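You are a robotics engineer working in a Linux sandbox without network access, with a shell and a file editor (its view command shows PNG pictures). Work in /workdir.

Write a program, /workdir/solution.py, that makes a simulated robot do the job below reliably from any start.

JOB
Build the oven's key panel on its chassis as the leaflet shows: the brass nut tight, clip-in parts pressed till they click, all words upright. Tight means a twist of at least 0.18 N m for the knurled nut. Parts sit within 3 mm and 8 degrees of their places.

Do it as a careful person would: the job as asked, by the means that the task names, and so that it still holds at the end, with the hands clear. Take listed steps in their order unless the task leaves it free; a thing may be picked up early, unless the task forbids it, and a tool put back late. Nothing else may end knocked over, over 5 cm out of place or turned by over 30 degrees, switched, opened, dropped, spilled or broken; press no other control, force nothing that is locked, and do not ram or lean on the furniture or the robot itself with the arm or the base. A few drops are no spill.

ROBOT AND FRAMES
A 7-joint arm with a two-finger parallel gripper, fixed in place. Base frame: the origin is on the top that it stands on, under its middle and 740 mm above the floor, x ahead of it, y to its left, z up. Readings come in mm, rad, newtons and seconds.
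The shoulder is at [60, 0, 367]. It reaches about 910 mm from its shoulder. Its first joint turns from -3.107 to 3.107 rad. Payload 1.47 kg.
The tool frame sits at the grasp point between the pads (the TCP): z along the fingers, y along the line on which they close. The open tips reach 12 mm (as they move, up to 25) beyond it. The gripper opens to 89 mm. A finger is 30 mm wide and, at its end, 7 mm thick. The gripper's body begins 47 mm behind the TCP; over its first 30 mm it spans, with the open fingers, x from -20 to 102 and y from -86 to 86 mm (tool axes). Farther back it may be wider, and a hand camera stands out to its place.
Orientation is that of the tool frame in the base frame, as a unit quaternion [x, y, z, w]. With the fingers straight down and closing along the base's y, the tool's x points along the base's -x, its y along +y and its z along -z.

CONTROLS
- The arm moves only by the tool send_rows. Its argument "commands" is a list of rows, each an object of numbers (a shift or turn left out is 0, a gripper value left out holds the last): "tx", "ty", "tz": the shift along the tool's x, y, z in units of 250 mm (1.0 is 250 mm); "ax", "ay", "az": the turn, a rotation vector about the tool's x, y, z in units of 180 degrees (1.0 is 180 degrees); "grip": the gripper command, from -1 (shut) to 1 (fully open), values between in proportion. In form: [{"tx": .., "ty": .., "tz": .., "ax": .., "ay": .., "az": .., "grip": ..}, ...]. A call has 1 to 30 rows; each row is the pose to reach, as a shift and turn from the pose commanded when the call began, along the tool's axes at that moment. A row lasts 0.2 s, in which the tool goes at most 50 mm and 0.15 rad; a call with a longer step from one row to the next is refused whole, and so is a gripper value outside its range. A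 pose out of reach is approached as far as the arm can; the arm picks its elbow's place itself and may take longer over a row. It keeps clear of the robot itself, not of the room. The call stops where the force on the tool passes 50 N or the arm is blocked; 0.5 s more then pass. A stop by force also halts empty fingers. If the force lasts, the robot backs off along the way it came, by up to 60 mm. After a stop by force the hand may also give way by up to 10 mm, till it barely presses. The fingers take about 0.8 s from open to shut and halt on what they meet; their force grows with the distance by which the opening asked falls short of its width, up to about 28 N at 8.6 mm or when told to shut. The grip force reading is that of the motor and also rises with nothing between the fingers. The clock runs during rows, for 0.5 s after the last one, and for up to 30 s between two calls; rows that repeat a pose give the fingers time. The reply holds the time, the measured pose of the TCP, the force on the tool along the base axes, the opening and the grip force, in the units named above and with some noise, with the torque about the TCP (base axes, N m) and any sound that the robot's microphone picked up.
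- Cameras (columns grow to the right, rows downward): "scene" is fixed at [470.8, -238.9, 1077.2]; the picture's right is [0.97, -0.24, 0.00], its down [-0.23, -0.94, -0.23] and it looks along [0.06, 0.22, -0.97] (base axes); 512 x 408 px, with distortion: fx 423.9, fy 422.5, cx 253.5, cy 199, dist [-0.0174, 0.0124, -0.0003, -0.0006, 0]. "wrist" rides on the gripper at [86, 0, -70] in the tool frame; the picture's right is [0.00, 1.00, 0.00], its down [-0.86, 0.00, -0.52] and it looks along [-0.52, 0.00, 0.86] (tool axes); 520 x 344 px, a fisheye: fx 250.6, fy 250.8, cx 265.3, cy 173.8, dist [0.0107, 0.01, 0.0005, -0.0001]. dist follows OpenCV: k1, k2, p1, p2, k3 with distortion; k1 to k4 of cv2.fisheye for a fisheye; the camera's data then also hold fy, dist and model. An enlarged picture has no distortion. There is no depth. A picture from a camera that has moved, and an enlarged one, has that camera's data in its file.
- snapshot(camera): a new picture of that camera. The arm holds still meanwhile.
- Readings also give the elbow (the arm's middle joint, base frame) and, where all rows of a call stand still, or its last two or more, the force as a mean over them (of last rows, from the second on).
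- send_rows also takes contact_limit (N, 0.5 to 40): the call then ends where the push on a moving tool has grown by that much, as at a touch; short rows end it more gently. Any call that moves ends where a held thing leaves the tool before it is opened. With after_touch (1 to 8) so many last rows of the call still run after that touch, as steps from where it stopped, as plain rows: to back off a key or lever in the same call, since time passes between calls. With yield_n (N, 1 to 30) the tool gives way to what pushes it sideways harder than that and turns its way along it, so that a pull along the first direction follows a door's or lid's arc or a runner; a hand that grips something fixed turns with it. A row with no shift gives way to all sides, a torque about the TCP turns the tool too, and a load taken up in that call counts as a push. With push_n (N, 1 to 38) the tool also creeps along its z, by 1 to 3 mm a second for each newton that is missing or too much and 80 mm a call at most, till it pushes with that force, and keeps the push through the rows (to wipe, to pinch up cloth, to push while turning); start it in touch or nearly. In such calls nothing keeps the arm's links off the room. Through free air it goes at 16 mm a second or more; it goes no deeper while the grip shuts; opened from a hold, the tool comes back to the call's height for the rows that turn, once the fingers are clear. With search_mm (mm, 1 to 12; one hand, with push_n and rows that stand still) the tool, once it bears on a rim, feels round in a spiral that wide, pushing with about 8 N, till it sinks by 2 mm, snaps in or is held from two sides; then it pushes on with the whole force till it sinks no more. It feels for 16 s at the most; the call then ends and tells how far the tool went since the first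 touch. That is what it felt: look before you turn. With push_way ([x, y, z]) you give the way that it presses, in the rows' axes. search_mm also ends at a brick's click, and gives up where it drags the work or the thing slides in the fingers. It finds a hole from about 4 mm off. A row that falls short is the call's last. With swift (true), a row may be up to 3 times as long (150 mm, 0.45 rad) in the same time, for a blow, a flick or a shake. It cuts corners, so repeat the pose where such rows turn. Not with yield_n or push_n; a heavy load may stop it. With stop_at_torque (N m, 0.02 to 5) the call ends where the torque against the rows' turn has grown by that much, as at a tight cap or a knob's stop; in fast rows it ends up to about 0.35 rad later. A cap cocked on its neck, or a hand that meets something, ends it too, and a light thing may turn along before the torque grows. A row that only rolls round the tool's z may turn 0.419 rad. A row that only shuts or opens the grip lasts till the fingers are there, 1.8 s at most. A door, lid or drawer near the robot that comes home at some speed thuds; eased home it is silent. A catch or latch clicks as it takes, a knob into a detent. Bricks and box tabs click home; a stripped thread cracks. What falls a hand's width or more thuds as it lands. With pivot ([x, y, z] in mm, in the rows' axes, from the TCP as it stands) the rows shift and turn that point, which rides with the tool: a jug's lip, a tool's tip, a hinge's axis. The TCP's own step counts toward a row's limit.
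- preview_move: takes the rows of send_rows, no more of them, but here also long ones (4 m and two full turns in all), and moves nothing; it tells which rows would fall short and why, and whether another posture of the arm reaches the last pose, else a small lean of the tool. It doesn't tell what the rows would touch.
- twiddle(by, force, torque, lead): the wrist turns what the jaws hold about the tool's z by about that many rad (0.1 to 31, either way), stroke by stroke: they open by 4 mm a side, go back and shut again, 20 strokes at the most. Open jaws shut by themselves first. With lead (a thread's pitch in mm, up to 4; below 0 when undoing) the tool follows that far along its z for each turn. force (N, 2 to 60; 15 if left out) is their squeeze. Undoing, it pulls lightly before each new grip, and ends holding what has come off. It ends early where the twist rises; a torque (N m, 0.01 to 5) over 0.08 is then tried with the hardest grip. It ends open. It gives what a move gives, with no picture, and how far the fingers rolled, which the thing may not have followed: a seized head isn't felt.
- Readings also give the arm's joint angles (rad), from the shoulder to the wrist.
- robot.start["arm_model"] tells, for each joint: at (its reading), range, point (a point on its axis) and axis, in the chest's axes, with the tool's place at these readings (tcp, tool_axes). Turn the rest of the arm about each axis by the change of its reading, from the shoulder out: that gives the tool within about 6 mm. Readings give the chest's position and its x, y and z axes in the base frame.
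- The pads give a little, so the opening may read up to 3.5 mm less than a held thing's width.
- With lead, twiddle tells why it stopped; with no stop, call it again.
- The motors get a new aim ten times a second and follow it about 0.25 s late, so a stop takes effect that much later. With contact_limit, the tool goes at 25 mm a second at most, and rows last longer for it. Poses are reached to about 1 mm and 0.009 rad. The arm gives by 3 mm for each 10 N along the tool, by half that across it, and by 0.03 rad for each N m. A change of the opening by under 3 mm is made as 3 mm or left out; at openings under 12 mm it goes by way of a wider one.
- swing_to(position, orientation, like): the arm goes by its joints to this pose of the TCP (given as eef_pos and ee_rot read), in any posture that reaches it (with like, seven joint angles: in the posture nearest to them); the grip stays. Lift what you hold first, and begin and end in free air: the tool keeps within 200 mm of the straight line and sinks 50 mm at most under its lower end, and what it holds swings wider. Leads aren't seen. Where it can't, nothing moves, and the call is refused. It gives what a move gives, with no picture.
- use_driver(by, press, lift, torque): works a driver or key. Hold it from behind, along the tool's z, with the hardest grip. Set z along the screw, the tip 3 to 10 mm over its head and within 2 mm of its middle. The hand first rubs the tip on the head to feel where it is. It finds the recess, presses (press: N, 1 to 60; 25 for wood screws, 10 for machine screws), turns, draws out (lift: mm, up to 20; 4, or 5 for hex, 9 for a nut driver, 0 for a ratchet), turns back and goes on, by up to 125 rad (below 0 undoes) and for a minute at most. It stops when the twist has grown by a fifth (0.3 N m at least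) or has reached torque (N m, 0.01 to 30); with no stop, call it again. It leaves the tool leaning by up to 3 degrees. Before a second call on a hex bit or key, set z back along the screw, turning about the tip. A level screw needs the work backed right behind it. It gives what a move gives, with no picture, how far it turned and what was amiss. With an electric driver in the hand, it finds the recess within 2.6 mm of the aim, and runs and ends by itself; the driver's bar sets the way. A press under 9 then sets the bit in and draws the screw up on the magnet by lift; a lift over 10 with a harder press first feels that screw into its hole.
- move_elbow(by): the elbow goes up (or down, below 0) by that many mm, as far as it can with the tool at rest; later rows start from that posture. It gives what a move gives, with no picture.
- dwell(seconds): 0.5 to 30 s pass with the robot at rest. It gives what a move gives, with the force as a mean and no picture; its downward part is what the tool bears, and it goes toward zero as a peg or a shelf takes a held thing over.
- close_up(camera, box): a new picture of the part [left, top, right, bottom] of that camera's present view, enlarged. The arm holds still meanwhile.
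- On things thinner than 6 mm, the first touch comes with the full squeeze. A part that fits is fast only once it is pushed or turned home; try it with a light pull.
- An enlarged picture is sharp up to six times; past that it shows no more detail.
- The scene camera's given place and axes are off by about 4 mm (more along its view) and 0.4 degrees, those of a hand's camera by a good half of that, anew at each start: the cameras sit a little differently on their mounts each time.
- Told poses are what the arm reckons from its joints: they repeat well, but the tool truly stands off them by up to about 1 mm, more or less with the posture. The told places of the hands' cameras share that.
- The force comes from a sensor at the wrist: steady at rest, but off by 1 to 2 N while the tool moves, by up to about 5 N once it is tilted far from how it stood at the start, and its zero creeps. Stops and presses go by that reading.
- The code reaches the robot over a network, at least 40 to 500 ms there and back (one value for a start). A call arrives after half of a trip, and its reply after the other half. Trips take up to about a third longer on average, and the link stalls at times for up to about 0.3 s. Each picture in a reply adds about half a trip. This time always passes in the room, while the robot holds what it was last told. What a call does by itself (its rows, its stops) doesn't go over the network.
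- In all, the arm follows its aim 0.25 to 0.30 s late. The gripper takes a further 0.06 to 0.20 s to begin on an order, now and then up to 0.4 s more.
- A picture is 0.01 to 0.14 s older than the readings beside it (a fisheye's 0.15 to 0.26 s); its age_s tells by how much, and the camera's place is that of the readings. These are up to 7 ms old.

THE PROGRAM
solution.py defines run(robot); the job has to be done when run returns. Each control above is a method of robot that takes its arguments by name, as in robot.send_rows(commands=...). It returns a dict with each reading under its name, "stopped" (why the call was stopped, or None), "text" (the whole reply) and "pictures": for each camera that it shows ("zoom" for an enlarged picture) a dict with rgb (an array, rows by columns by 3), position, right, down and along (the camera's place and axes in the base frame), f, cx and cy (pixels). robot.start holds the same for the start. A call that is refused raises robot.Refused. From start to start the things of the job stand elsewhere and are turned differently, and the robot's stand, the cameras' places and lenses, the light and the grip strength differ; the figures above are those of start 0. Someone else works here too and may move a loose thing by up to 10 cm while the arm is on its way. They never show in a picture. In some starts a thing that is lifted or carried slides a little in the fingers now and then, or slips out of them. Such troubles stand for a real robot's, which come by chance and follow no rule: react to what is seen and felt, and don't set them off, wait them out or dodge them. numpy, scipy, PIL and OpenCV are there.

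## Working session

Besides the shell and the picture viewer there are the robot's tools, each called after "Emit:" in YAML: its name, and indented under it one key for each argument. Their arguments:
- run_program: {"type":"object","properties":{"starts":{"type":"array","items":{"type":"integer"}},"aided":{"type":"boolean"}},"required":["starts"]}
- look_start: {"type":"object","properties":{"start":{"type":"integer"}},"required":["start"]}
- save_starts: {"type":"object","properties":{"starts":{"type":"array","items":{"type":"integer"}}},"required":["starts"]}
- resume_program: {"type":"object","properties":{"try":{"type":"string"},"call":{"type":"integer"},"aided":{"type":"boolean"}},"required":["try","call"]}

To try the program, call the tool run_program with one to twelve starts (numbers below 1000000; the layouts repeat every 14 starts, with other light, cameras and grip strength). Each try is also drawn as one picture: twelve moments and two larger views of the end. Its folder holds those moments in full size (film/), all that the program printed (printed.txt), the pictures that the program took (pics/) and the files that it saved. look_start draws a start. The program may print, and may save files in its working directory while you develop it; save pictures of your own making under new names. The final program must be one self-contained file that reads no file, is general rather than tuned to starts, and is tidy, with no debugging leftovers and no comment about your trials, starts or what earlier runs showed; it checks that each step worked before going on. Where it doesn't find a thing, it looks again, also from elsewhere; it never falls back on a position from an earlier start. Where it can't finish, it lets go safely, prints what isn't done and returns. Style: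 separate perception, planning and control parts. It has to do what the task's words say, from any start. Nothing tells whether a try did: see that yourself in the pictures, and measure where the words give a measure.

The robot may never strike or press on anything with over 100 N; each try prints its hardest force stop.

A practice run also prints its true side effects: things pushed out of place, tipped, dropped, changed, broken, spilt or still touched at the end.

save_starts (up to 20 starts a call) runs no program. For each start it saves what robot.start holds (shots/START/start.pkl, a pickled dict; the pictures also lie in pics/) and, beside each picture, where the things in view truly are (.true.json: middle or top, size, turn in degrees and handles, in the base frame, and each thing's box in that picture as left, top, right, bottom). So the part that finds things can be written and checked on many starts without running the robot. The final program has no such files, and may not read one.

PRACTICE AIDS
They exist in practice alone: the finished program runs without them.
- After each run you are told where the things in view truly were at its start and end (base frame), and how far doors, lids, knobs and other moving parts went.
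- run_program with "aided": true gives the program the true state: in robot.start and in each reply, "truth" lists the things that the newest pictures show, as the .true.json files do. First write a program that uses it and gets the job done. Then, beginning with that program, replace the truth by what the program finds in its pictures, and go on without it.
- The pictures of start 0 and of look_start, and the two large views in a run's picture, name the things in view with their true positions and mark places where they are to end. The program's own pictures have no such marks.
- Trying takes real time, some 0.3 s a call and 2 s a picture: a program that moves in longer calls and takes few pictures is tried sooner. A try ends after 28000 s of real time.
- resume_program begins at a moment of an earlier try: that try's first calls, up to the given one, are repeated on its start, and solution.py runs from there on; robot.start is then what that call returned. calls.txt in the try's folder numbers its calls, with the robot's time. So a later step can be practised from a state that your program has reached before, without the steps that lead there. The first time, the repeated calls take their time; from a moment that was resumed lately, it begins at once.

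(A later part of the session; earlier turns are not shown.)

```bash
cd /workdir; cat src/50_kinematics.py src/52_plan.py src/70_arm.py
```

```text
# =============================================================================
# Planning: what the arm reaches, what the hand would meet, and how to take a part
# =============================================================================

class Kinematics:
    """The arm's joints, from the model that the robot gives at the start."""

    # Joint angles to start from, and the joint that keeps its angle. The first posture has the elbow up. Two turn
    # the wrist outward, which lets the hand come close to the robot's stand, and two swing the elbow aside.
    POSTURES = [((0, 0.4, 0, 2.0, 0, 0.8, 0), 2), ((0, 0.4, 0, 2.9, 2.5, 0.1, 0), 4), ((0, 0.4, 0, 2.9, -2.5, 0.1, 0), 4),
                ((0, 0.4, 0.7, 2.0, 0, 0.8, 0), 2), ((0, 0.4, -0.7, 2.0, 0, 0.8, 0), 2)]

    def __init__(self, start):
        model = start["arm_model"]
        chest = pose(start["chest position"])
        chest[:3, :3] = np.transpose(start["chest axes"])
        self.zero, self.limits = np.array(model["at"]), np.array(model["range"])
        self.points, self.axes = apply(chest, model["point"]), unit(model["axis"]) @ chest[:3, :3].T
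        self.tool = pose(apply(chest, model["tcp"]))
        self.tool[:3, :3] = chest[:3, :3] @ Rotation.from_matrix(np.transpose(model["tool_axes"])).as_matrix()

    def forward(self, joints):
        """Tool poses, joint points and joint axes for rows of joint angles."""
        T = np.tile(np.eye(4), (len(joints), 1, 1))
        points, axes = [], []
        for point, axis, angle in zip(self.points, self.axes, (joints - self.zero).T):
            points.append(T[:, :3, :3] @ point + T[:, :3, 3])
            axes.append(T[:, :3, :3] @ axis)
            step = np.tile(np.eye(4), (len(joints), 1, 1))
            step[:, :3, :3] = Rotation.from_rotvec(angle[:, None] * axis).as_matrix()
            step[:, :3, 3] = point - step[:, :3, :3] @ point
            T = T @ step
        return T @ self.tool, np.stack(points, 1), np.stack(axes, 1)

    def solve(self, goals, posture=0):
        """Joint angles for tool poses in one of the postures, and whether each is reached with something to spare."""
        goals = np.reshape(goals, (-1, 4, 4))
        wrist = goals[:, :3, 3] - 200 * goals[:, :3, 2] - self.points[0]
        seed, kept = self.POSTURES[posture]
        joints = np.tile(np.array(seed, float), (len(goals), 1))
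        azimuth = np.arctan2(wrist[:, 1], wrist[:, 0])
        joints[:, 0] = azimuth - 0.7 * joints[:, 2]
        joints[:, 6] = wrap(azimuth - joints[:, 4] - np.arctan2(goals[:, 1, 1], goals[:, 0, 1]) + np.pi / 2)
        joints, within = self.follow(goals, joints, kept)
        return joints, within & (np.abs(joints[:, 1] - seed[1]) < (0.6 if kept == 4 else 1.6))

    def follow(self, goals, joints, kept=None):
        """Like solve, but from given joint angles."""
        joints, free = joints.copy(), np.arange(7) != kept
        for _ in range(30):
            tools, points, axes = self.forward(joints)
            turn = Rotation.from_matrix(goals[:, :3, :3] @ tools[:, :3, :3].transpose(0, 2, 1)).as_rotvec()
            miss = np.c_[goals[:, :3, 3] - tools[:, :3, 3], 300 * turn]
            if np.abs(miss).max() < 0.05:
                break
            slopes = np.concatenate([np.cross(axes, tools[:, None, :3, 3] - points), 300 * axes], 2)[:, free]
            step = np.linalg.solve(slopes @ slopes.transpose(0, 2, 1) + 100 * np.eye(free.sum()), slopes @ miss[..., None])[..., 0]
            joints[:, free] += step / np.maximum(np.abs(step).max(1, keepdims=True) / 0.5, 1)
        joints[:, 6] = wrap(joints[:, 6])
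        shoulder, elbow, wrist = points[:, 1], points[:, 3], points[:, 5]
        length = lambda v: np.linalg.norm(v, axis=1)
        spare = length(elbow - shoulder) + length(wrist - elbow) - length(wrist - shoulder)
        within = ((joints > self.limits[:, 0] + 0.08) & (joints < self.limits[:, 1] - 0.08)).all(1)
        return joints, within & (length(miss) < 1.0) & (spare > 8)


STANDOFF = 75.0    # how far back along the fingers a reach begins and ends


def clearance(things, points, pads, reach=12.0, floor=True):
    """For each row of points, how far it keeps from the things, less each point's pad; reach at the most."""
    pads = np.broadcast_to(pads, points.shape[:-1])
    gaps = np.minimum(points[..., 2] - pads + 3.0 if floor else pads + reach, reach)
    grow, low, high = reach + pads.max(), points.min((0, 1)), points.max((0, 1))
    for shape, place in things:
        corners = apply(place, list(itertools.product(*zip(*shape.bounds))))
        first, last = corners.min(0) - grow, corners.max(0) + grow
        if (first < high).all() and (last > low).all():
            near = points[..., 2] < last[2]
            near[near] = ((points[near] > first) & (points[near] < last)).all(-1)
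            if near.any():
                gaps[near] = np.minimum(gaps[near], shape.gap(apply(inverse(place), points[near])) - pads[near])
    return gaps.min(-1)


@lru_cache(maxsize=None)
def hand_points(opening, step):
    """Points over the hand, each with the room that it needs."""
    fingers, palm = finger_shape(opening).skin(step), palm_shape(opening).skin(20.0)
    return np.r_[fingers, palm], np.r_[np.zeros(len(fingers)), np.full(len(palm), 4.0)]


def carried(tools, points):
    return points @ tools[:, :3, :3].transpose(0, 2, 1) + tools[:, None, :3, 3]


def backed(tool, by):
    return tool @ pose((0, 0, -by))


@dataclass
class Grasp:
    place: np.ndarray            # the part's pose
    hold: np.ndarray             # the tool's pose in the part's frame
    widths: tuple                # the least and the most that the shut jaws may read
    opening: float
    direct: bool                 # the part can be fitted as it is held
    cost: float
    joints: np.ndarray = None    # of the arm at the standoff

    @property
    def tool(self):
        return self.place @ self.hold


def hold_on(body, across, pitch, offset, tips):
    """A hold across the body's width (0) or length (1), or None where the pads would get too little of it."""
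    width, length = body.size[1 - across], body.size[across]
    turn = tool_pose((0, 0, 0), across * np.pi / 2, pitch)
    tip = tip_reach(width)
    height = tips - apply(turn, [(-15, 0, tip), (15, 0, tip)])[:, 2].min()
    pad = apply(turn, list(itertools.product(np.arange(-14, 15.0), [0], tip - np.arange(2.5, 25)))) + height * UP
    pad = pad[pad[:, 2] < body.deck][:, [across, 2]]
    if len(pad) == 0:
        return None
    middle = pad[:, 0].mean() - offset
    bite = pad[np.abs(pad[:, 0] - middle) < (1.5 if body.round else length / 2 - 2)]
    if len(bite) < (8 if body.round else 24) or np.ptp(bite[:, 1]) < 2.0:
        return None
    return shifted(turn, height * UP - middle * heading(across * np.pi / 2))


@lru_cache(maxsize=None)
def holds_for(body):
    """The ways to hold a body: (hold, least and most width between the pads, whether it suits the fitting, cost)."""
    holds = []
    heights = sorted({body.tips, 2.0, max(body.deck - 5.5, 2.0)})
    for across, pitch, offset, tips in itertools.product(
            (0,) if body.round else (0, 1), (0, 15, 25, 35, 45, 55, -12, -20), (0, -4, 4, -8, 8, -12, 12, -16, 16), heights):
        width, hold = body.size[1 - across], hold_on(body, across, np.radians(pitch), offset, tips)
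        if hold is None or width > FULL_OPENING - 4:
            continue
        suits = across == 0 and pitch == 0 and abs(offset) <= 4 and tips >= body.tips
        cost = 0.3 * abs(offset) + abs(pitch) / 12 + 0.5 * across + (0.4 * (tips - body.tips) if suits else 0.15 * tips)
        holds.append((hold, (width, width), suits, cost))
        if offset == 0 and tips == 2.0 and width > 20:
            holds += [(*askew, False, cost + extra) for *askew, extra in askew_holds(body, hold, width)]
    return holds


def askew_holds(body, hold, width):
    """For tight corners: the hand leans towards one finger, or is turned against the part's sides."""
    tip = tip_reach(width)
    for lean, twist in itertools.product(np.radians((0, 7, -7)), np.radians((0,) if body.round else (0, 15, -15, 30, -30))):
        span = (width + 30 * abs(np.sin(twist))) / np.cos(twist) + 12 * abs(lean)
        if (lean or twist) and span < FULL_OPENING - 4 and (span * abs(np.sin(twist)) + 30 < max(body.size[:2]) or not twist):
            leaning = shifted(hold @ pose((0, 0, tip), (lean, 0, 0)) @ pose((0, 0, -tip)), abs(lean) * (span / 2 + 10) * UP)
            yield flat_pose(0, 0, 0, twist) @ leaning, (width, span), 40 * abs(lean) + 12 * abs(twist)


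class Planner:
    REGRASP_COST = 10.0

    def __init__(self, kinematics, scene):
        self.kinematics, self.scene = kinematics, scene

    def hand_room(self, tool, opening, things, backs=(0, 12, 28, 50, STANDOFF)):
        """The least clearance of the hand on its way along the fingers to a pose."""
        points, pads = hand_points(round(opening), 3.5)
        return clearance(things, carried(np.array([backed(tool, by) for by in backs]), points), pads).min()

    def arm_room(self, joints, opening, things, load=()):
        """The clearance of the hand, its load and the forearm for rows of joint angles."""
        tools, centres, _ = self.kinematics.forward(joints)
        points, pads = hand_points(round(opening), 8.0)
        points, pads = np.r_[points, np.reshape(load, (-1, 3))], np.r_[pads, np.zeros(len(load))]
        ends = [centres[:, 3], centres[:, 5], tools[:, :3, 3] - 150 * tools[:, :3, 2]]
        links = np.stack([a + (b - a) * share for a, b in zip(ends, ends[1:]) for share in (0.25, 0.5, 0.75, 1)], 1)
        return np.minimum(clearance(things, carried(tools, points), pads), clearance(things, links, np.full(8, 55.0)))

    def reachable(self, tools):
        """Joint angles at the standoffs of tool poses, and whether the arm gets from there to each pose."""
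        ends = np.array([(backed(tool, STANDOFF), tool) for tool in tools])
        found, reached = np.zeros((len(ends), 7)), np.zeros(len(ends), bool)
        for posture, (_, kept) in enumerate(self.kinematics.POSTURES):
            left = ~reached & (np.linalg.norm(ends[:, 1, :2, 3], axis=1) < (330 if kept == 4 else 760 if posture else np.inf))
            if left.any():
                joints, within = self.kinematics.solve(ends[left], posture)
                found[left] = joints[::2]
                reached[left] = within[::2] & within[1::2] & (np.abs(joints[::2] - joints[1::2]).max(1) < 1.0)
        return found, reached

    def suits_seat(self, part, hold, width):
        """Whether a part held so can be put home and let go."""
        tool = self.scene.seat(part) @ hold
        return self.hand_room(tool, width + RELEASE, self.scene.things(part), (0,)) > 0.6

    def grasps(self, part, place):
        """Every grasp of a part that stands at a pose, before the room and the arm's reach are considered."""
        turns = np.arange(0, 2 * np.pi, np.pi / 12) - yaw_of(place) if part.body.round else (0, np.pi)
        for hold, widths, suits, cost in holds_for(part.body):
            suits = suits and self.suits_seat(part, hold, widths[0])
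            for turn, (gap, gap_cost) in itertools.product(turns, ((5, 0), (3, 0.7), (1.8, 2))):
                turned = flat_pose(0, 0, 0, turn)
                direct = suits and not (part.worded and turn)
                frames = (place, turned @ hold) if part.worded else (place @ turned, hold)
                yield Grasp(*frames, widths, min(widths[1] + 2 * gap, FULL_OPENING), direct,
                            cost + gap_cost + self.REGRASP_COST * (not direct))

    def grasp(self, part, joints_now, barred=()):
        """The best grasp of a loose part, leaving out those like the barred tool poses."""
        things, best = self.scene.things(part), None
        grasps = sorted(self.grasps(part, self.scene.loose[part]), key=lambda grasp: grasp.cost)
        for first in range(0, len(grasps), 150):
            batch = grasps[first:first + 150]
            if best and batch[0].cost > best.cost:
                break
            for grasp, joints, within in zip(batch, *self.reachable([grasp.tool for grasp in batch])):
                grasp.joints = joints
                grasp.cost += 0.5 * np.abs(joints - joints_now).max()
                grasp.cost += sum(6.0 * (np.linalg.norm(turn_of(inverse(tool) @ grasp.tool)) < 0.2) for tool in barred)
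                if not within or (best and grasp.cost >= best.cost) or self.hand_room(grasp.tool, grasp.opening, things, (0,)) < 0.8:
                    continue
                room = min(self.hand_room(grasp.tool, grasp.opening, things), self.arm_room(joints[None], grasp.opening, things)[0])
                grasp.cost += max(4.0 - room, 0) ** 2
                if room > 0.8 and (not best or grasp.cost < best.cost):
                    best = grasp
        return best

    def rest_place(self, part, grasp):
        """A free spot where a held part can be set down and then taken the way it is fitted."""
        things = self.scene.things(part)
        spots = apply(self.scene.chassis, list(itertools.product(np.arange(-260, 261, 15.0), np.arange(-125, 141, 15.0), [0])))
        spots[:, 2] = 0
        radius = np.hypot(*part.body.size[:2]) / 2
        room = clearance(things, spots[:, None] + 6 * UP + 100 * UP * [[0], [1]], np.zeros(2), 200.0, floor=False) - radius
        costs = np.linalg.norm(spots - grasp.place[:3, 3], axis=1) / 300 + np.abs(spots[:, 0] - 480) / 200 - np.minimum(room, 40) / 12
        standard = hold_on(part.body, 0, 0.0, 0.0, part.body.tips)
        turns = yaw_of(self.scene.chassis) + np.radians([0, 30, -30, 60, -60, 90, -90, 120, -120, 180])
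        for index in [index for index in np.argsort(costs) if room[index] > 10][:60]:
            places = [flat_pose(*spots[index], turn) for turn in turns]
            within = self.reachable([place @ hold for place in places for hold in (grasp.hold, standard)])[1].reshape(-1, 2)
            for place, (puts, takes) in zip(places, within):
                if (puts and (takes or not part.worded) and self.hand_room(place @ grasp.hold, grasp.widths[1] + 10, things) > 4
                        and self.hand_room(place @ standard, part.body.size[1] + 10, things) > 4):
                    return place
        return None

    def raised(self, joints):
        """Joint angles for a few places above the tool, drawn more and more towards the middle of the arm's reach."""
        tool = self.kinematics.forward(joints[None])[0][0]
        out = np.r_[tool[:2, 3] - self.kinematics.points[0, :2], 0]
        goals = [shifted(tool, up * UP + unit(out) * np.clip(470 - np.linalg.norm(out), -by, by))
                 for up, by in ((60, 0), (90, 50), (130, 110), (220, 200))]
        found, within = self.kinematics.follow(np.array(goals), np.tile(joints, (len(goals), 1)))
        return [[]] + [[angles] for angles in found[within]]

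    def route(self, start, goal, opening, things, load=()):
        """Rows of joint angles that lead from the start to the goal, clear of the things."""
        middle = list(self.kinematics.solve(tool_pose(apply(self.scene.chassis, (0, -60, 280)), 0.0))[0])
        ways = [first + between + last for between in ([], middle) for first in self.raised(start) for last in self.raised(goal)]
        best = (-6.0, None)
        for way in sorted(ways, key=len):
            ends = np.array([start, *way, goal])
            path = np.concatenate([np.linspace(a, b, int(np.abs(b - a).max() / 0.06) + 2) for a, b in zip(ends, ends[1:])])
            room = self.arm_room(path, opening, things, load)
            spare = room.min() - min(room[0], room[-1], 10.0)
            if spare > best[0]:
                best = (spare, ends[1:])
            if spare > -1.0:
                break
        return best[1]


# =============================================================================
# Control: the arm
# =============================================================================

class Setback(Exception):
    """A step did not go as planned; it may be tried again."""


class Arm:
    """The robot's controls, with a record of the commanded pose that rows start from."""

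    def __init__(self, robot):
        self.robot, self.reading = robot, robot.start
        self.kinematics = Kinematics(robot.start)
        self.aim = self.tool
        self.lens = View(robot.start["pictures"]["wrist"])
        self.mount = inverse(self.tool) @ self.lens.told
        self.correction = np.eye(4)
        self.heard = []

    @property
    def tool(self):
        return pose(self.reading["eef_pos"], Rotation.from_quat(self.reading["ee_rot"]).as_rotvec())

    @property
    def opening(self):
        return self.reading["opening"]

    @property
    def joints(self):
        return np.array(self.reading["joint angles"])

    @property
    def hand(self):
        """The hand as a cover in its own camera's view."""
        return [(finger_shape(self.opening), self.tool)]

    @property
    def force(self):
        return np.array(self.reading.get("mean force", self.reading["wrist_force"]))

    def call(self, control, **arguments):
        try:
            reply = getattr(self.robot, control)(**arguments)
        except self.robot.Refused as refusal:
            raise Setback(f"{control} was refused: {refusal}") from None
        if "eef_pos" in reply:
            self.reading = reply
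        self.heard += re.findall(r"snap|click|pop|thud|crack", " ".join(re.findall(r"heard: (.*)", reply["text"])))
        return reply

    def rows(self, goals, step, hold):
        """Rows that lead in straight lines from the commanded pose through the goals, and stay at the last."""
        poses, here = [], self.aim
        for goal in goals:
            change = inverse(here) @ goal
            shift, turn = change[:3, 3], turn_of(change)
            count = int(max(1, np.ceil(np.linalg.norm(shift) / step), np.ceil(np.linalg.norm(turn) / 0.14)))
            poses += [inverse(self.aim) @ here @ pose(shift * k / count, turn * k / count) for k in range(1, count + 1)]
            here = goal
        return [dict(zip(("tx", "ty", "tz", "ax", "ay", "az"), np.r_[T[:3, 3] / 250, turn_of(T) / np.pi].tolist()))
                for T in poses + poses[-1:] * hold]

    def move(self, *goals, opening=None, step=45.0, hold=0, **options):
        """Go through the goals, or stay, while the jaws go to an opening; returns whether the call ran to its end."""
        goals = goals or (self.aim,)
        rows = self.rows(goals, step, hold)
        while len(rows) > 30:
            step *= 1.3
            rows = self.rows(goals, step, hold)
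        if opening is not None:
            rows = [dict(row, grip=float(np.clip(2 * opening / FULL_OPENING - 1, -1, 1))) for row in rows]
        reply = self.call("send_rows", commands=rows, **options)
        arrived = not reply["stopped"] and "out of reach" not in reply["text"]
        on_aim = np.linalg.norm(self.tool[:3, 3] - goals[-1][:3, 3]) < 2.0
        self.aim = goals[-1] if arrived and on_aim and "push_n" not in options else self.tool
        return arrived

    def swing(self, joints):
        goal = self.kinematics.forward(joints[None])[0][0]
        reply = self.call("swing_to", position=goal[:3, 3].tolist(), like=joints.tolist(),
                          orientation=Rotation.from_matrix(goal[:3, :3]).as_quat().tolist())
        self.aim = self.tool if reply["stopped"] else goal
        if reply["stopped"]:
            raise Setback(f"the arm was stopped on its way: {reply['stopped']}")

    def camera_at(self, position, yaw, pitch):
        """The tool pose that puts the hand camera at a place; the angles are in degrees."""
        turn = tool_pose((0, 0, 0), np.radians(yaw), np.radians(pitch))
        return shifted(turn, np.array(position) - apply(turn, self.mount[:3, 3]))

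    def rest(self, seconds=0.5):
        self.call("dwell", seconds=seconds)

    def look(self, points=None):
        """A picture from the hand camera: the whole view, or an enlargement that holds these points."""
        if points is None:
            return View(self.call("snapshot", camera="wrist")["pictures"]["wrist"], self.correction)
        pixels = self.lens.pixels(apply(inverse(self.tool @ self.mount @ self.correction), points))
        middle, half = (pixels.max(0) + pixels.min(0)) / 2, np.maximum(np.ptp(pixels, axis=0) / 2, 40)
        middle = np.clip(middle, 20, self.lens.size - 20)
        box = np.r_[np.maximum(middle - half, 0), np.minimum(middle + half, self.lens.size - 1)]
        reply = self.call("close_up", camera="wrist", box=[int(value) for value in np.round(box)])
        return View(reply["pictures"]["zoom"], self.correction)
```

```bash
cd /workdir; cat src/72_survey.py src/74_fit.py dev/hooks.py dev/e7.py mk.sh dev/ed.py dev/lib.py lm.py
```

```text
class Surveyor:
    """Moves the hand camera about and keeps the scene up to date."""

    def __init__(self, arm, parts):
        self.arm, self.parts = arm, parts
        self.scene = self.planner = None

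    def travel(self, joints, held=None, hold=None):
        """Swing to joint angles by a way that is clear of all that is known."""
        load = apply(inverse(hold), held.body.outline(0.0, 0.0, 8.0)) if held else ()
        way = self.planner.route(self.arm.joints, joints, self.arm.opening, self.scene.things(held), load)
        if way is None:
            raise Setback("no clear way was found")
        for stop in way:
            self.arm.swing(stop)

    def go(self, tool):
        """Take the empty hand to a pose and let it settle; returns whether it can get there."""
        joints, within = self.arm.kinematics.solve(tool)
        if not within[0] or (self.planner and self.planner.arm_room(joints, self.arm.opening, self.scene.things())[0] < 8):
            return False
        self.travel(joints[0]) if self.planner else self.arm.swing(joints[0])
        self.arm.rest()
        return True

    def find_bench(self):
        """Find the chassis and the two sheets from high above, and calibrate the hand camera on the chassis."""
        arm = self.arm
        arm.move(shifted(arm.aim, 80 * UP), opening=FULL_OPENING)
        for x, y in ((600, -20), (560, 180), (560, -220), (700, 0)):
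            if self.go(arm.camera_at((x, y, 480), 0, 12)):
                overview = arm.look()
                chassis = find_chassis(CHASSIS, overview)
                if chassis.score * chassis.seen > 0.35:
                    break
        else:
            raise Setback("the chassis was not found")
        self.go(arm.camera_at(apply(chassis.pose, (100, 60, 425)), np.degrees(yaw_of(chassis.pose)) + 90, 35))
        behind = arm.look()
        self.scene = Scene(chassis.pose, table_colour(overview, chassis.pose), self.fixtures(behind, chassis.pose))
        self.planner = Planner(arm.kinematics, self.scene)
        views = []
        for yaw, y in ((90, 50), (150, 0), (0, 90), (-90, -60), (0, -90)):
            if self.go(chassis.pose @ tool_pose((0, y, 90), np.radians(yaw))):
                views.append(arm.look(apply(chassis.pose, [(x, np.clip(y + by, -135, 135), 0) for x in (-50, 50) for by in (-70, 70)])))
        arm.correction, fit = calibrate(CHASSIS, views, chassis.pose)
        behind.pose = behind.told @ arm.correction
        self.scene.chassis, self.scene.fixtures = fit.pose, self.fixtures(behind, fit.pose)

    @staticmethod
    def fixtures(view, chassis):
        return [(ROBOT_STAND, np.eye(4))] + [(sheet[0], find_sheet(sheet, view, chassis, []).pose) for sheet in SHEETS]

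    def scan(self, region, parts):
        """Sightings of parts in an enlargement of a region (x0, y0, x1, y1) of the table."""
        x0, y0, x1, y1 = region
        view = self.arm.look(np.array([(x, y, 0) for x in (x0, x1) for y in (y0, y1)]))
        covers = [(CHASSIS, self.scene.chassis)] + self.scene.fixtures + self.arm.hand
        return find_parts(view, parts, self.scene.table, covers, (x0 - 40, y0 - 40, x1 + 40, y1 + 40))

    def survey(self):
        """Look the whole table over for the parts that are not fitted yet."""
        wanted = [part for part in self.parts if part not in self.scene.fitted]
        y, sightings = self.scene.chassis[1, 3], []
        self.arm.move(opening=FULL_OPENING)
        for camera_x, x0, x1, pitch in ((330, 60, 340, 0), (420, 270, 550, 15), (640, 480, 760, 15), (800, 690, 970, 20)):
            if self.go(self.arm.camera_at((camera_x, y, 450), 0, pitch)):
                sightings += self.scan((x0, y - 270, x1, y + 30), wanted) + self.scan((x0, y - 10, x1, y + 290), wanted)
        self.scene.loose = {part: sighting.pose for part, sighting in assign(sightings, wanted).items()}

    def look_for(self, part):
        """Find a part again that is not where it was: first round that spot, then all over the table."""
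        last = self.scene.loose.pop(part, None)
        if last is not None:
            x, y = last[:2, 3]
            self.arm.move(opening=FULL_OPENING)
            if self.go(self.arm.camera_at((np.clip(x + 60, 330, 800), y, 420), 0, 18 if x > 300 else 0)):
                wanted = [part, *self.scene.loose]
                found = assign(self.scan((x - 130, y - 130, x + 130, y + 130), wanted), wanted)
                if part in found and found[part].quality > 0.4:
                    self.scene.loose[part] = found[part].pose
                    return
        self.survey()
        if part not in self.scene.loose:
            raise Setback("it was not found")


class Fitter:
    """Takes the parts one by one and fits them."""

    NEAR = 27.0     # how far short of a grasp the hand stops for a look
    HOVER = 9.0     # how far above its guides a part is held for a look

    def __init__(self, arm, surveyor):
        self.arm, self.surveyor, self.scene, self.planner = arm, surveyor, surveyor.scene, surveyor.planner

    def sight(self, part, guess):
        view = self.arm.look(apply(guess, part.body.corners(14)))
        LOG[-1].update(guess=guess,things=[(p.name,T) for p,T in self.scene.loose.items()],chassis=self.scene.chassis)
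        return sight_on_table(part, view, guess, self.scene.table, self.scene.things(part) + self.arm.hand)

    def take(self, part):
        """Pick a part off the table and return how it is held."""
        arm, scene, barred = self.arm, self.scene, []
        for _ in range(8):
            if part not in scene.loose:
                self.surveyor.look_for(part)
            grasp = self.planner.grasp(part, arm.joints, barred)
            if grasp is None:
                raise Setback("no way to take it was found")
            say('grasp',part.name,'direct',grasp.direct,'cost %.1f'%grasp.cost,'open',grasp.opening,grasp.joints)
            if grasp.opening < arm.opening - 3:
                arm.move(opening=grasp.opening)
            self.surveyor.travel(grasp.joints)
            arm.move(backed(grasp.tool, self.NEAR), opening=grasp.opening, hold=2)
            TAG[0]='near '+part.name
            sighting = self.sight(part, scene.loose[part])
            say('  sight q %.2f'%sighting.quality,sighting.legible,sighting.pose[:2,3]-scene.loose[part][:2,3],'%.1f'%np.degrees(wrap(yaw_of(sighting.pose)-yaw_of(scene.loose[part]))))
            if sighting.quality < 0.3:
                arm.move(backed(grasp.tool, STANDOFF))
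                self.surveyor.look_for(part)
                continue
            scene.loose[part] = sighting.pose
            planned, grasp = grasp, self.planner.grasp(part, arm.joints, barred)
            if grasp is None or np.linalg.norm(turn_of(inverse(planned.tool) @ grasp.tool)) > 0.3:
                arm.move(backed(planned.tool, STANDOFF))
                continue
            if arm.move(backed(grasp.tool, self.NEAR - 2), grasp.tool, opening=grasp.opening, step=5, contact_limit=5):
                arm.move(opening=0)
                if grasp.widths[0] - 4 < arm.opening < grasp.widths[1] + 1.5:
                    TAG[0]='shut '+part.name
                    held = self.sight(part, grasp.place)
                    say('  shut q %.2f'%held.quality,held.legible,(inverse(held.pose)@arm.tool)[:3,3]-grasp.hold[:3,3],np.degrees(turn_of(inverse(grasp.hold)@inverse(held.pose)@arm.tool)))
                    grasp.hold = inverse(held.pose) @ arm.tool
                    arm.move(shifted(arm.aim, 15 * UP), shifted(backed(arm.aim, STANDOFF - 10), 15 * UP), step=25)
                    del scene.loose[part]
                    return grasp
                arm.move(opening=grasp.opening)
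            barred.append(grasp.tool)
            arm.move(backed(arm.aim, STANDOFF))
        raise Setback("it could not be taken")

    def set_down(self, part, grasp):
        """Put a held part on a free spot of the table."""
        arm, place = self.arm, self.planner.rest_place(part, grasp)
        if place is None:
            raise Setback("no free spot was found to set it down")
        tool = place @ grasp.hold
        self.surveyor.travel(self.planner.reachable([tool])[0][0], part, grasp.hold)
        arm.move(shifted(tool, 22 * UP))
        arm.move(shifted(tool, -1.5 * UP), step=2.5, contact_limit=3)
        arm.move(opening=min(grasp.widths[1] + 9, FULL_OPENING))
        arm.move(backed(arm.aim, STANDOFF))
        self.scene.loose[part] = place

    def line_up(self, part, grasp):
        """Hold a part over its place and return the tool pose that brings it home."""
        arm, scene, seat = self.arm, self.scene, self.scene.seat(part)
        self.surveyor.travel(self.planner.reachable([seat @ grasp.hold])[0][0], part, grasp.hold)
        arm.move(shifted(seat, (part.body.entry + self.HOVER) * UP) @ grasp.hold, hold=1)
        held = arm.tool @ inverse(grasp.hold)
        TAG[0]='hover '+part.name
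        view = arm.look(np.r_[apply(held, part.body.corners(6)), apply(seat, part.body.corners(22))])
        LOG[-1].update(held=held,chassis=scene.chassis,fitted={p.name:T for p,T in scene.fitted.items()})
        fit = refine(part.body.shape, [view], held, (0.5, 0.5, 0.3, 0.004, 0.008, 0.004), arm.hand)
        wide = track(part.body.shape, view, held, 8, [(0, turn, 0) for turn in np.radians((-8, -4, 0, 4, 8))],
                     (2, 0.5, 2, 0.004, 0.05, 0.004), arm.hand, (held[:3, 0], held[:3, 2]))
        for f in (fit,wide): say('  hand %.2f %.2f'%(f.score,f.seen),(inverse(held)@f.pose)[:3,3],np.degrees(turn_of(inverse(held)@f.pose)))
        if wide.score > 1.25 * fit.score:
            fit = wide
        grasp.hold = inverse(fit.pose) @ arm.tool
        covers = [(other.body.solid, place) for other, place in scene.fitted.items()] + [(part.body.solid, fit.pose)] + arm.hand
        if 'cap' in part.name:
            frame = [other for other in scene.fitted if other.name == 'key frame'][0]
            host = scene.fitted[frame]
            base = refine(frame.body.shape, [view], host, (0.7, 0.7, 0.1, 0.001, 0.001, 0.004), [c for c in covers if c[0] is not frame.body.solid])
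        else:
            host = scene.chassis
            base = refine(CHASSIS, [view], host, (0.7, 0.7, 0.1, 0.001, 0.001, 0.001), covers)
        if 'cap' in part.name:
            seat = host @ flat_pose(part.seat[0], part.seat[1] - KEYS_Y, part.seat[2])
        home = base.pose @ inverse(host) @ seat
        say('  base %.2f %.2f'%(base.score,base.seen),home[:3,3]-seat[:3,3])
        return home

    def fit(self, part):
        grasp = self.take(part)
        while not grasp.direct:
            self.set_down(part, grasp)
            grasp = self.take(part)
        home = self.line_up(part, grasp)
        self.insert(part, grasp, home)

# ---- dev hooks ----
import pickle,time
np.set_printoptions(precision=2,suppress=True,linewidth=200)
_tr=open('trace.txt','w')
def say(*a): print(*a,file=_tr,flush=True)
LOG=[]; TRUTH={}; VERB=[True]
_SKIP=('time','eef_pos','ee_rot','wrist_force','ft_torque','opening','grasp_force','joint angles','elbow','chest position','chest axes',"joints allow a turn about the tool's z of",'mean force','truth')
def note_truth(r):
    for t in r.get('truth') or []:
        key=t['name']
        if key=='coil spring':
            for k in ('spring0','spring1'):
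                if k not in TRUTH or np.hypot(*(np.array(TRUTH[k]['centre'][:2])-t['centre'][:2]))<5: key=k;break
        TRUTH[key]=t
_call=Arm.call
NCALL=[0]
def _logged(self,control,**a):
    NCALL[0]+=1
    r=_call(self,control,**a); note_truth(r)
    if r.get('pictures'):
        p=list(r['pictures'].values())[0]
        LOG.append(dict(n=NCALL[0],pic=p,tool=self.tool,o=self.opening,truth=r.get('truth'),corr=self.correction.copy(),tag=TAG[0]))
        if VERB[0]: say('%3d %s #%d %s'%(NCALL[0],control,len(LOG)-1,TAG[0]))
    elif VERB[0] and 'eef_pos' in r:
        extra=[l for l in r['text'].split('\n') if l.split(':')[0] not in _SKIP]
        say('%3d %-9s t=%.1f p=%s F=%s T=%s o=%.1f g=%.0f %s %s'%(NCALL[0],control,r['time'],r['eef_pos'],r.get('mean force',r['wrist_force']),r['ft_torque'],r['opening'],r['grasp_force'],{k:v for k,v in a.items() if k not in('commands','position','orientation','like')} or '',extra or ''))
    return r
Arm.call=_logged
TAG=['']
def dump():
    for e in LOG:
        p=e['pic']
        if 'rgb' in p: e['pic']=dict({k:v for k,v in p.items() if k!='rgb'},png=cv2.imencode('.png',np.asarray(p['rgb']))[1])
    pickle.dump(LOG,open('log.pkl','wb'))
def height(self,home,hold): return (self.arm.tool@inverse(hold))[:3,3]-home[:3,3]
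def insert(self,part,grasp,home):
    arm=self.arm; tool=home@grasp.hold
    H=lambda tag: say('  >>',tag,height(self,home,grasp.hold),np.degrees(turn_of(inverse(tool)@arm.tool)),arm.force,arm.heard)
    arm.heard=[]
    arm.move(shifted(tool,(part.body.entry+5)*UP),shifted(tool,-6*UP),step=2,contact_limit=4); H('touch')
    if part.name=='knurled nut':
        arm.move(hold=4,push_n=4); H('push')
        for k in range(3):
            r=arm.call('twiddle',by=31.0,force=15,torque=0.25,lead=1.0); arm.aim=arm.tool; H('twiddle'); say(r['text'].split('\n')[-4:],{k:v for k,v in r.items() if k not in _SKIP and k!='text'})
            if r['stopped'] or float(re.search(r'rolled: ([-.0-9]+)',r['text'])[1])<30: break
            arm.move(tool_pose((*arm.tool[:2,3],tool[2,3]+0.5),yaw_of(arm.tool)))
    else:
        for f in (12,20,28,36) if part.clips else (8,):
            arm.move(hold=6,push_n=f); H('push %d'%f)
            if arm.heard: break
        self.scene.fitted[part]=shifted(home,(0,0,height(self,home,grasp.hold)[2]))
        arm.move(shifted(arm.aim,0.33*arm.force[2]*UP),hold=1); H('ease')
        arm.move(opening=grasp.widths[0]+RELEASE); H('open')
    self.scene.fitted.setdefault(part,home)
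    arm.move(backed(arm.aim,45),step=20,hold=1); TAG[0]='done '+part.name
    v=arm.look(apply(home,part.body.corners(22))); g=self.scene.fitted[part]; LOG[-1].update(home=home,guess=g,chassis=self.scene.chassis,fitted={p.name:T for p,T in self.scene.fitted.items()})
    f=refine(part.body.shape,[v],g,(.7,.7,.7,.01,.01,.01),self.scene.things(part)+arm.hand)
    say('  done %.2f %.2f'%(f.score,f.seen),(inverse(home)@f.pose)[:3,3],np.degrees(turn_of(inverse(home)@f.pose)),arm.heard)
    arm.move(backed(arm.aim,STANDOFF-45))
Fitter.insert=insert
def save(arm,sv,k):
    s=sv.scene; pickle.dump(dict(chassis=s.chassis,table=s.table,fix=[T for _,T in s.fixtures],loose={p.name:T for p,T in s.loose.items()},fitted={p.name:T for p,T in s.fitted.items()},corr=arm.correction,start=START[0],n=NCALL[0]),open('state%d.pkl'%k,'wb')); say('== state',k,'call',NCALL[0])
START=[None]
def run(robot):
    parts=leaflet_steps(); P={p.name:p for p in parts}
    if RESUME:
        d=pickle.load(open(RESUME,'rb')); now=robot.start; robot.start=d['start']; START[0]=d['start']; arm=Arm(robot); arm.reading=now; arm.aim=arm.tool; arm.correction=d['corr']; NCALL[0]=d['n']
        sv=Surveyor(arm,parts); sv.scene=Scene(d['chassis'],d['table'],list(zip([ROBOT_STAND]+[s[0] for s in SHEETS],d['fix'])),{P[k]:T for k,T in d['loose'].items()},{P[k]:T for k,T in d['fitted'].items()}); sv.planner=Planner(arm.kinematics,sv.scene)
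    else:
        START[0]=dict(robot.start); arm=Arm(robot); sv=Surveyor(arm,parts)
    try:
        if not RESUME:
            TAG[0]='bench'; sv.find_bench(); say('corr',arm.correction[:3,3],np.degrees(turn_of(arm.correction)),'chassis',sv.scene.chassis[:3,3],np.degrees(turn_of(sv.scene.chassis)))
            TAG[0]='tile'; sv.survey(); say('missing',[p.name for p in parts if p not in sv.scene.loose])
        f=Fitter(arm,sv)
        for k,p in enumerate(parts[:LAST]):
            if p not in sv.scene.fitted:
                save(arm,sv,k)
                try: f.fit(p)
                except Setback as e:
                    say('SETBACK',p.name,e); print('SETBACK',p.name,e)
                    if arm.reading['grasp_force']>15 and arm.opening>3: break
        save(arm,sv,LAST)
    finally: dump()
#!/bin/bash
# mk.sh EXPERIMENT [RESUME_STATE] [LAST]
cd /workdir; cat src/*.py dev/hooks.py dev/$1.py > solution.py; echo "RESUME='$2'; LAST=${3:-19}" >> solution.py; python3 -m py_compile solution.py
def sub(f,a,b,n=1):
    f=f if '/' in f else [x for x in __import__('glob').glob('/workdir/src/%s*'%f)][0]
    s=open(f).read(); assert a in s,(f,a); open(f,'w').write(s.replace(a,b,n))
def between(f,a,b,new):
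    f=f if '/' in f else [x for x in __import__('glob').glob('/workdir/src/%s*'%f)][0]
    s=open(f).read(); i=s.index(a); j=s.index(b,i) if b else len(s); open(f,'w').write(s[:i]+new+s[j:])
import glob,pickle,sys
for f in sorted(glob.glob('/workdir/src/*.py')): exec(compile(open(f).read(),f,'exec'))
np.set_printoptions(precision=2,suppress=True,linewidth=170)
sys.path.insert(0,'/workdir')
from mont import mont
def load(run):
    L=pickle.load(open(glob.glob('/workdir/runs/%s*/log.pkl'%run)[0],'rb'))
    for e in L:
        if 'png' in e['pic']: e['pic']['rgb']=cv2.imdecode(e['pic'].pop('png'),1)
    return L
def draw(view,edges,in_cam,scale=1,trust=None,im=None):
    if im is None: im=cv2.resize(view.rgb[:,:,::-1].astype('u1'),None,fx=scale,fy=scale,interpolation=cv2.INTER_CUBIC)
    m,s,n=view.edge_pixels(edges,in_cam)
    for k,(a,b) in enumerate(zip(m-s*.6,m+s*.6)):
        if np.abs(a).max()>5000: continue
        c=(0,255,0) if edges.outline[k] else (255,255,0)
        if trust is not None and trust[k]<0.3: c=(0,0,255)
        cv2.line(im,tuple(int(x) for x in ((a+.5)*scale-.5)*16),tuple(int(x) for x in ((b+.5)*scale-.5)*16),c,1,cv2.LINE_AA,4)
    return im
def bundle(views,build,x0,sig,incam,rounds=((14,8),(10,4),(6,2),(4,1.2),(3,1.0),(3,1.0)),hide=None):
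    """x: dict of params. build(x)->Shape; incam(x,i)->pose of shape in camera i"""
    keys=list(x0); v0=np.array([x0[k] for k in keys],float); v=v0.copy(); sg=np.array([sig.get(k,sig.get('*')) for k in keys])
    D=lambda v: dict(zip(keys,v))
    for reach,spread in rounds:
        x=D(v); sh=build(x); ms=[]
        for i,vw in enumerate(views):
            T=incam(x,i); e=sh.seen_from(inverse(T)[:3,3],cull=False); keep=(e.weight>0)&vw.shows(vw.pixels(apply(T,e.points)))
            if hide is not None: keep&=~hide(i,apply(T,e.points))
            ms.append((Matches(vw,e.pick(keep),T,reach),keep))
        def miss(x,sh,only=None):
            out=[]
            for i,(m,keep) in enumerate(ms):
                T=incam(x,i)
                out.append(m.misses(T,None if sh is None else sh.seen_from(inverse(T)[:3,3],cull=False).points[keep]))
            return np.concatenate(out)
        r0=miss(x,None); J=np.zeros((len(r0),len(v)))
        for j,k in enumerate(keys):
            d=v.copy(); d[j]+=1e-3; x1=D(d)
            J[:,j]=(miss(x1,build(x1) if not k.startswith('_') else None)-r0)/1e-3
        dv=np.zeros(len(v)); off=np.concatenate([m.offset for m,_ in ms]); st=np.concatenate([m.strength for m,_ in ms]); wt=np.concatenate([m.edges.weight for m,_ in ms])
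        for it in range(8):
            gap=off-(r0+J@dv)[:,None]; clear=st**2/(st**2+.15**2); close=1/(1+(gap/spread)**2)**2
            b=np.argmax(np.sqrt(st)*clear*close,1)[:,None]; tk=lambda a:np.take_along_axis(a,b,1)[:,0]
            w=tk(clear*close)*wt/0.5**2
            H=J.T@(J*w[:,None])+np.diag(1/sg**2); dv=np.linalg.solve(H,J.T@(w*(tk(off)-r0))-(v-v0)/sg**2)
        v=v+dv; g=tk(off)-r0-J@dv
        print('reach',reach,'rms %.2f'%np.sqrt((w*g**2).sum()/w.sum()),'inl %.2f'%((w*.25).sum()/wt.sum()))
    return D(v),dict(zip(keys,np.sqrt(np.diag(np.linalg.inv(H)))))
import sys,re
exec(open('/workdir/dev/lib.py').read())
L=load(sys.argv[1])
pat=sys.argv[2]; cols=int(sys.argv[3]); sc=float(sys.argv[4])
ims=[]
for i,e in enumerate(L):
    if re.search(pat,'#%d %s'%(i,e['tag'])):
        im=e['pic']['rgb'][:,:,::-1].copy(); cv2.putText(im,'%d %s'%(i,e['tag']),(3,16),0,0.55,(0,255,255),1); ims.append(im)
print(len(ims)); mont(ims,sys.argv[5] if len(sys.argv)>5 else 'v/a.png',cols,sc)
```

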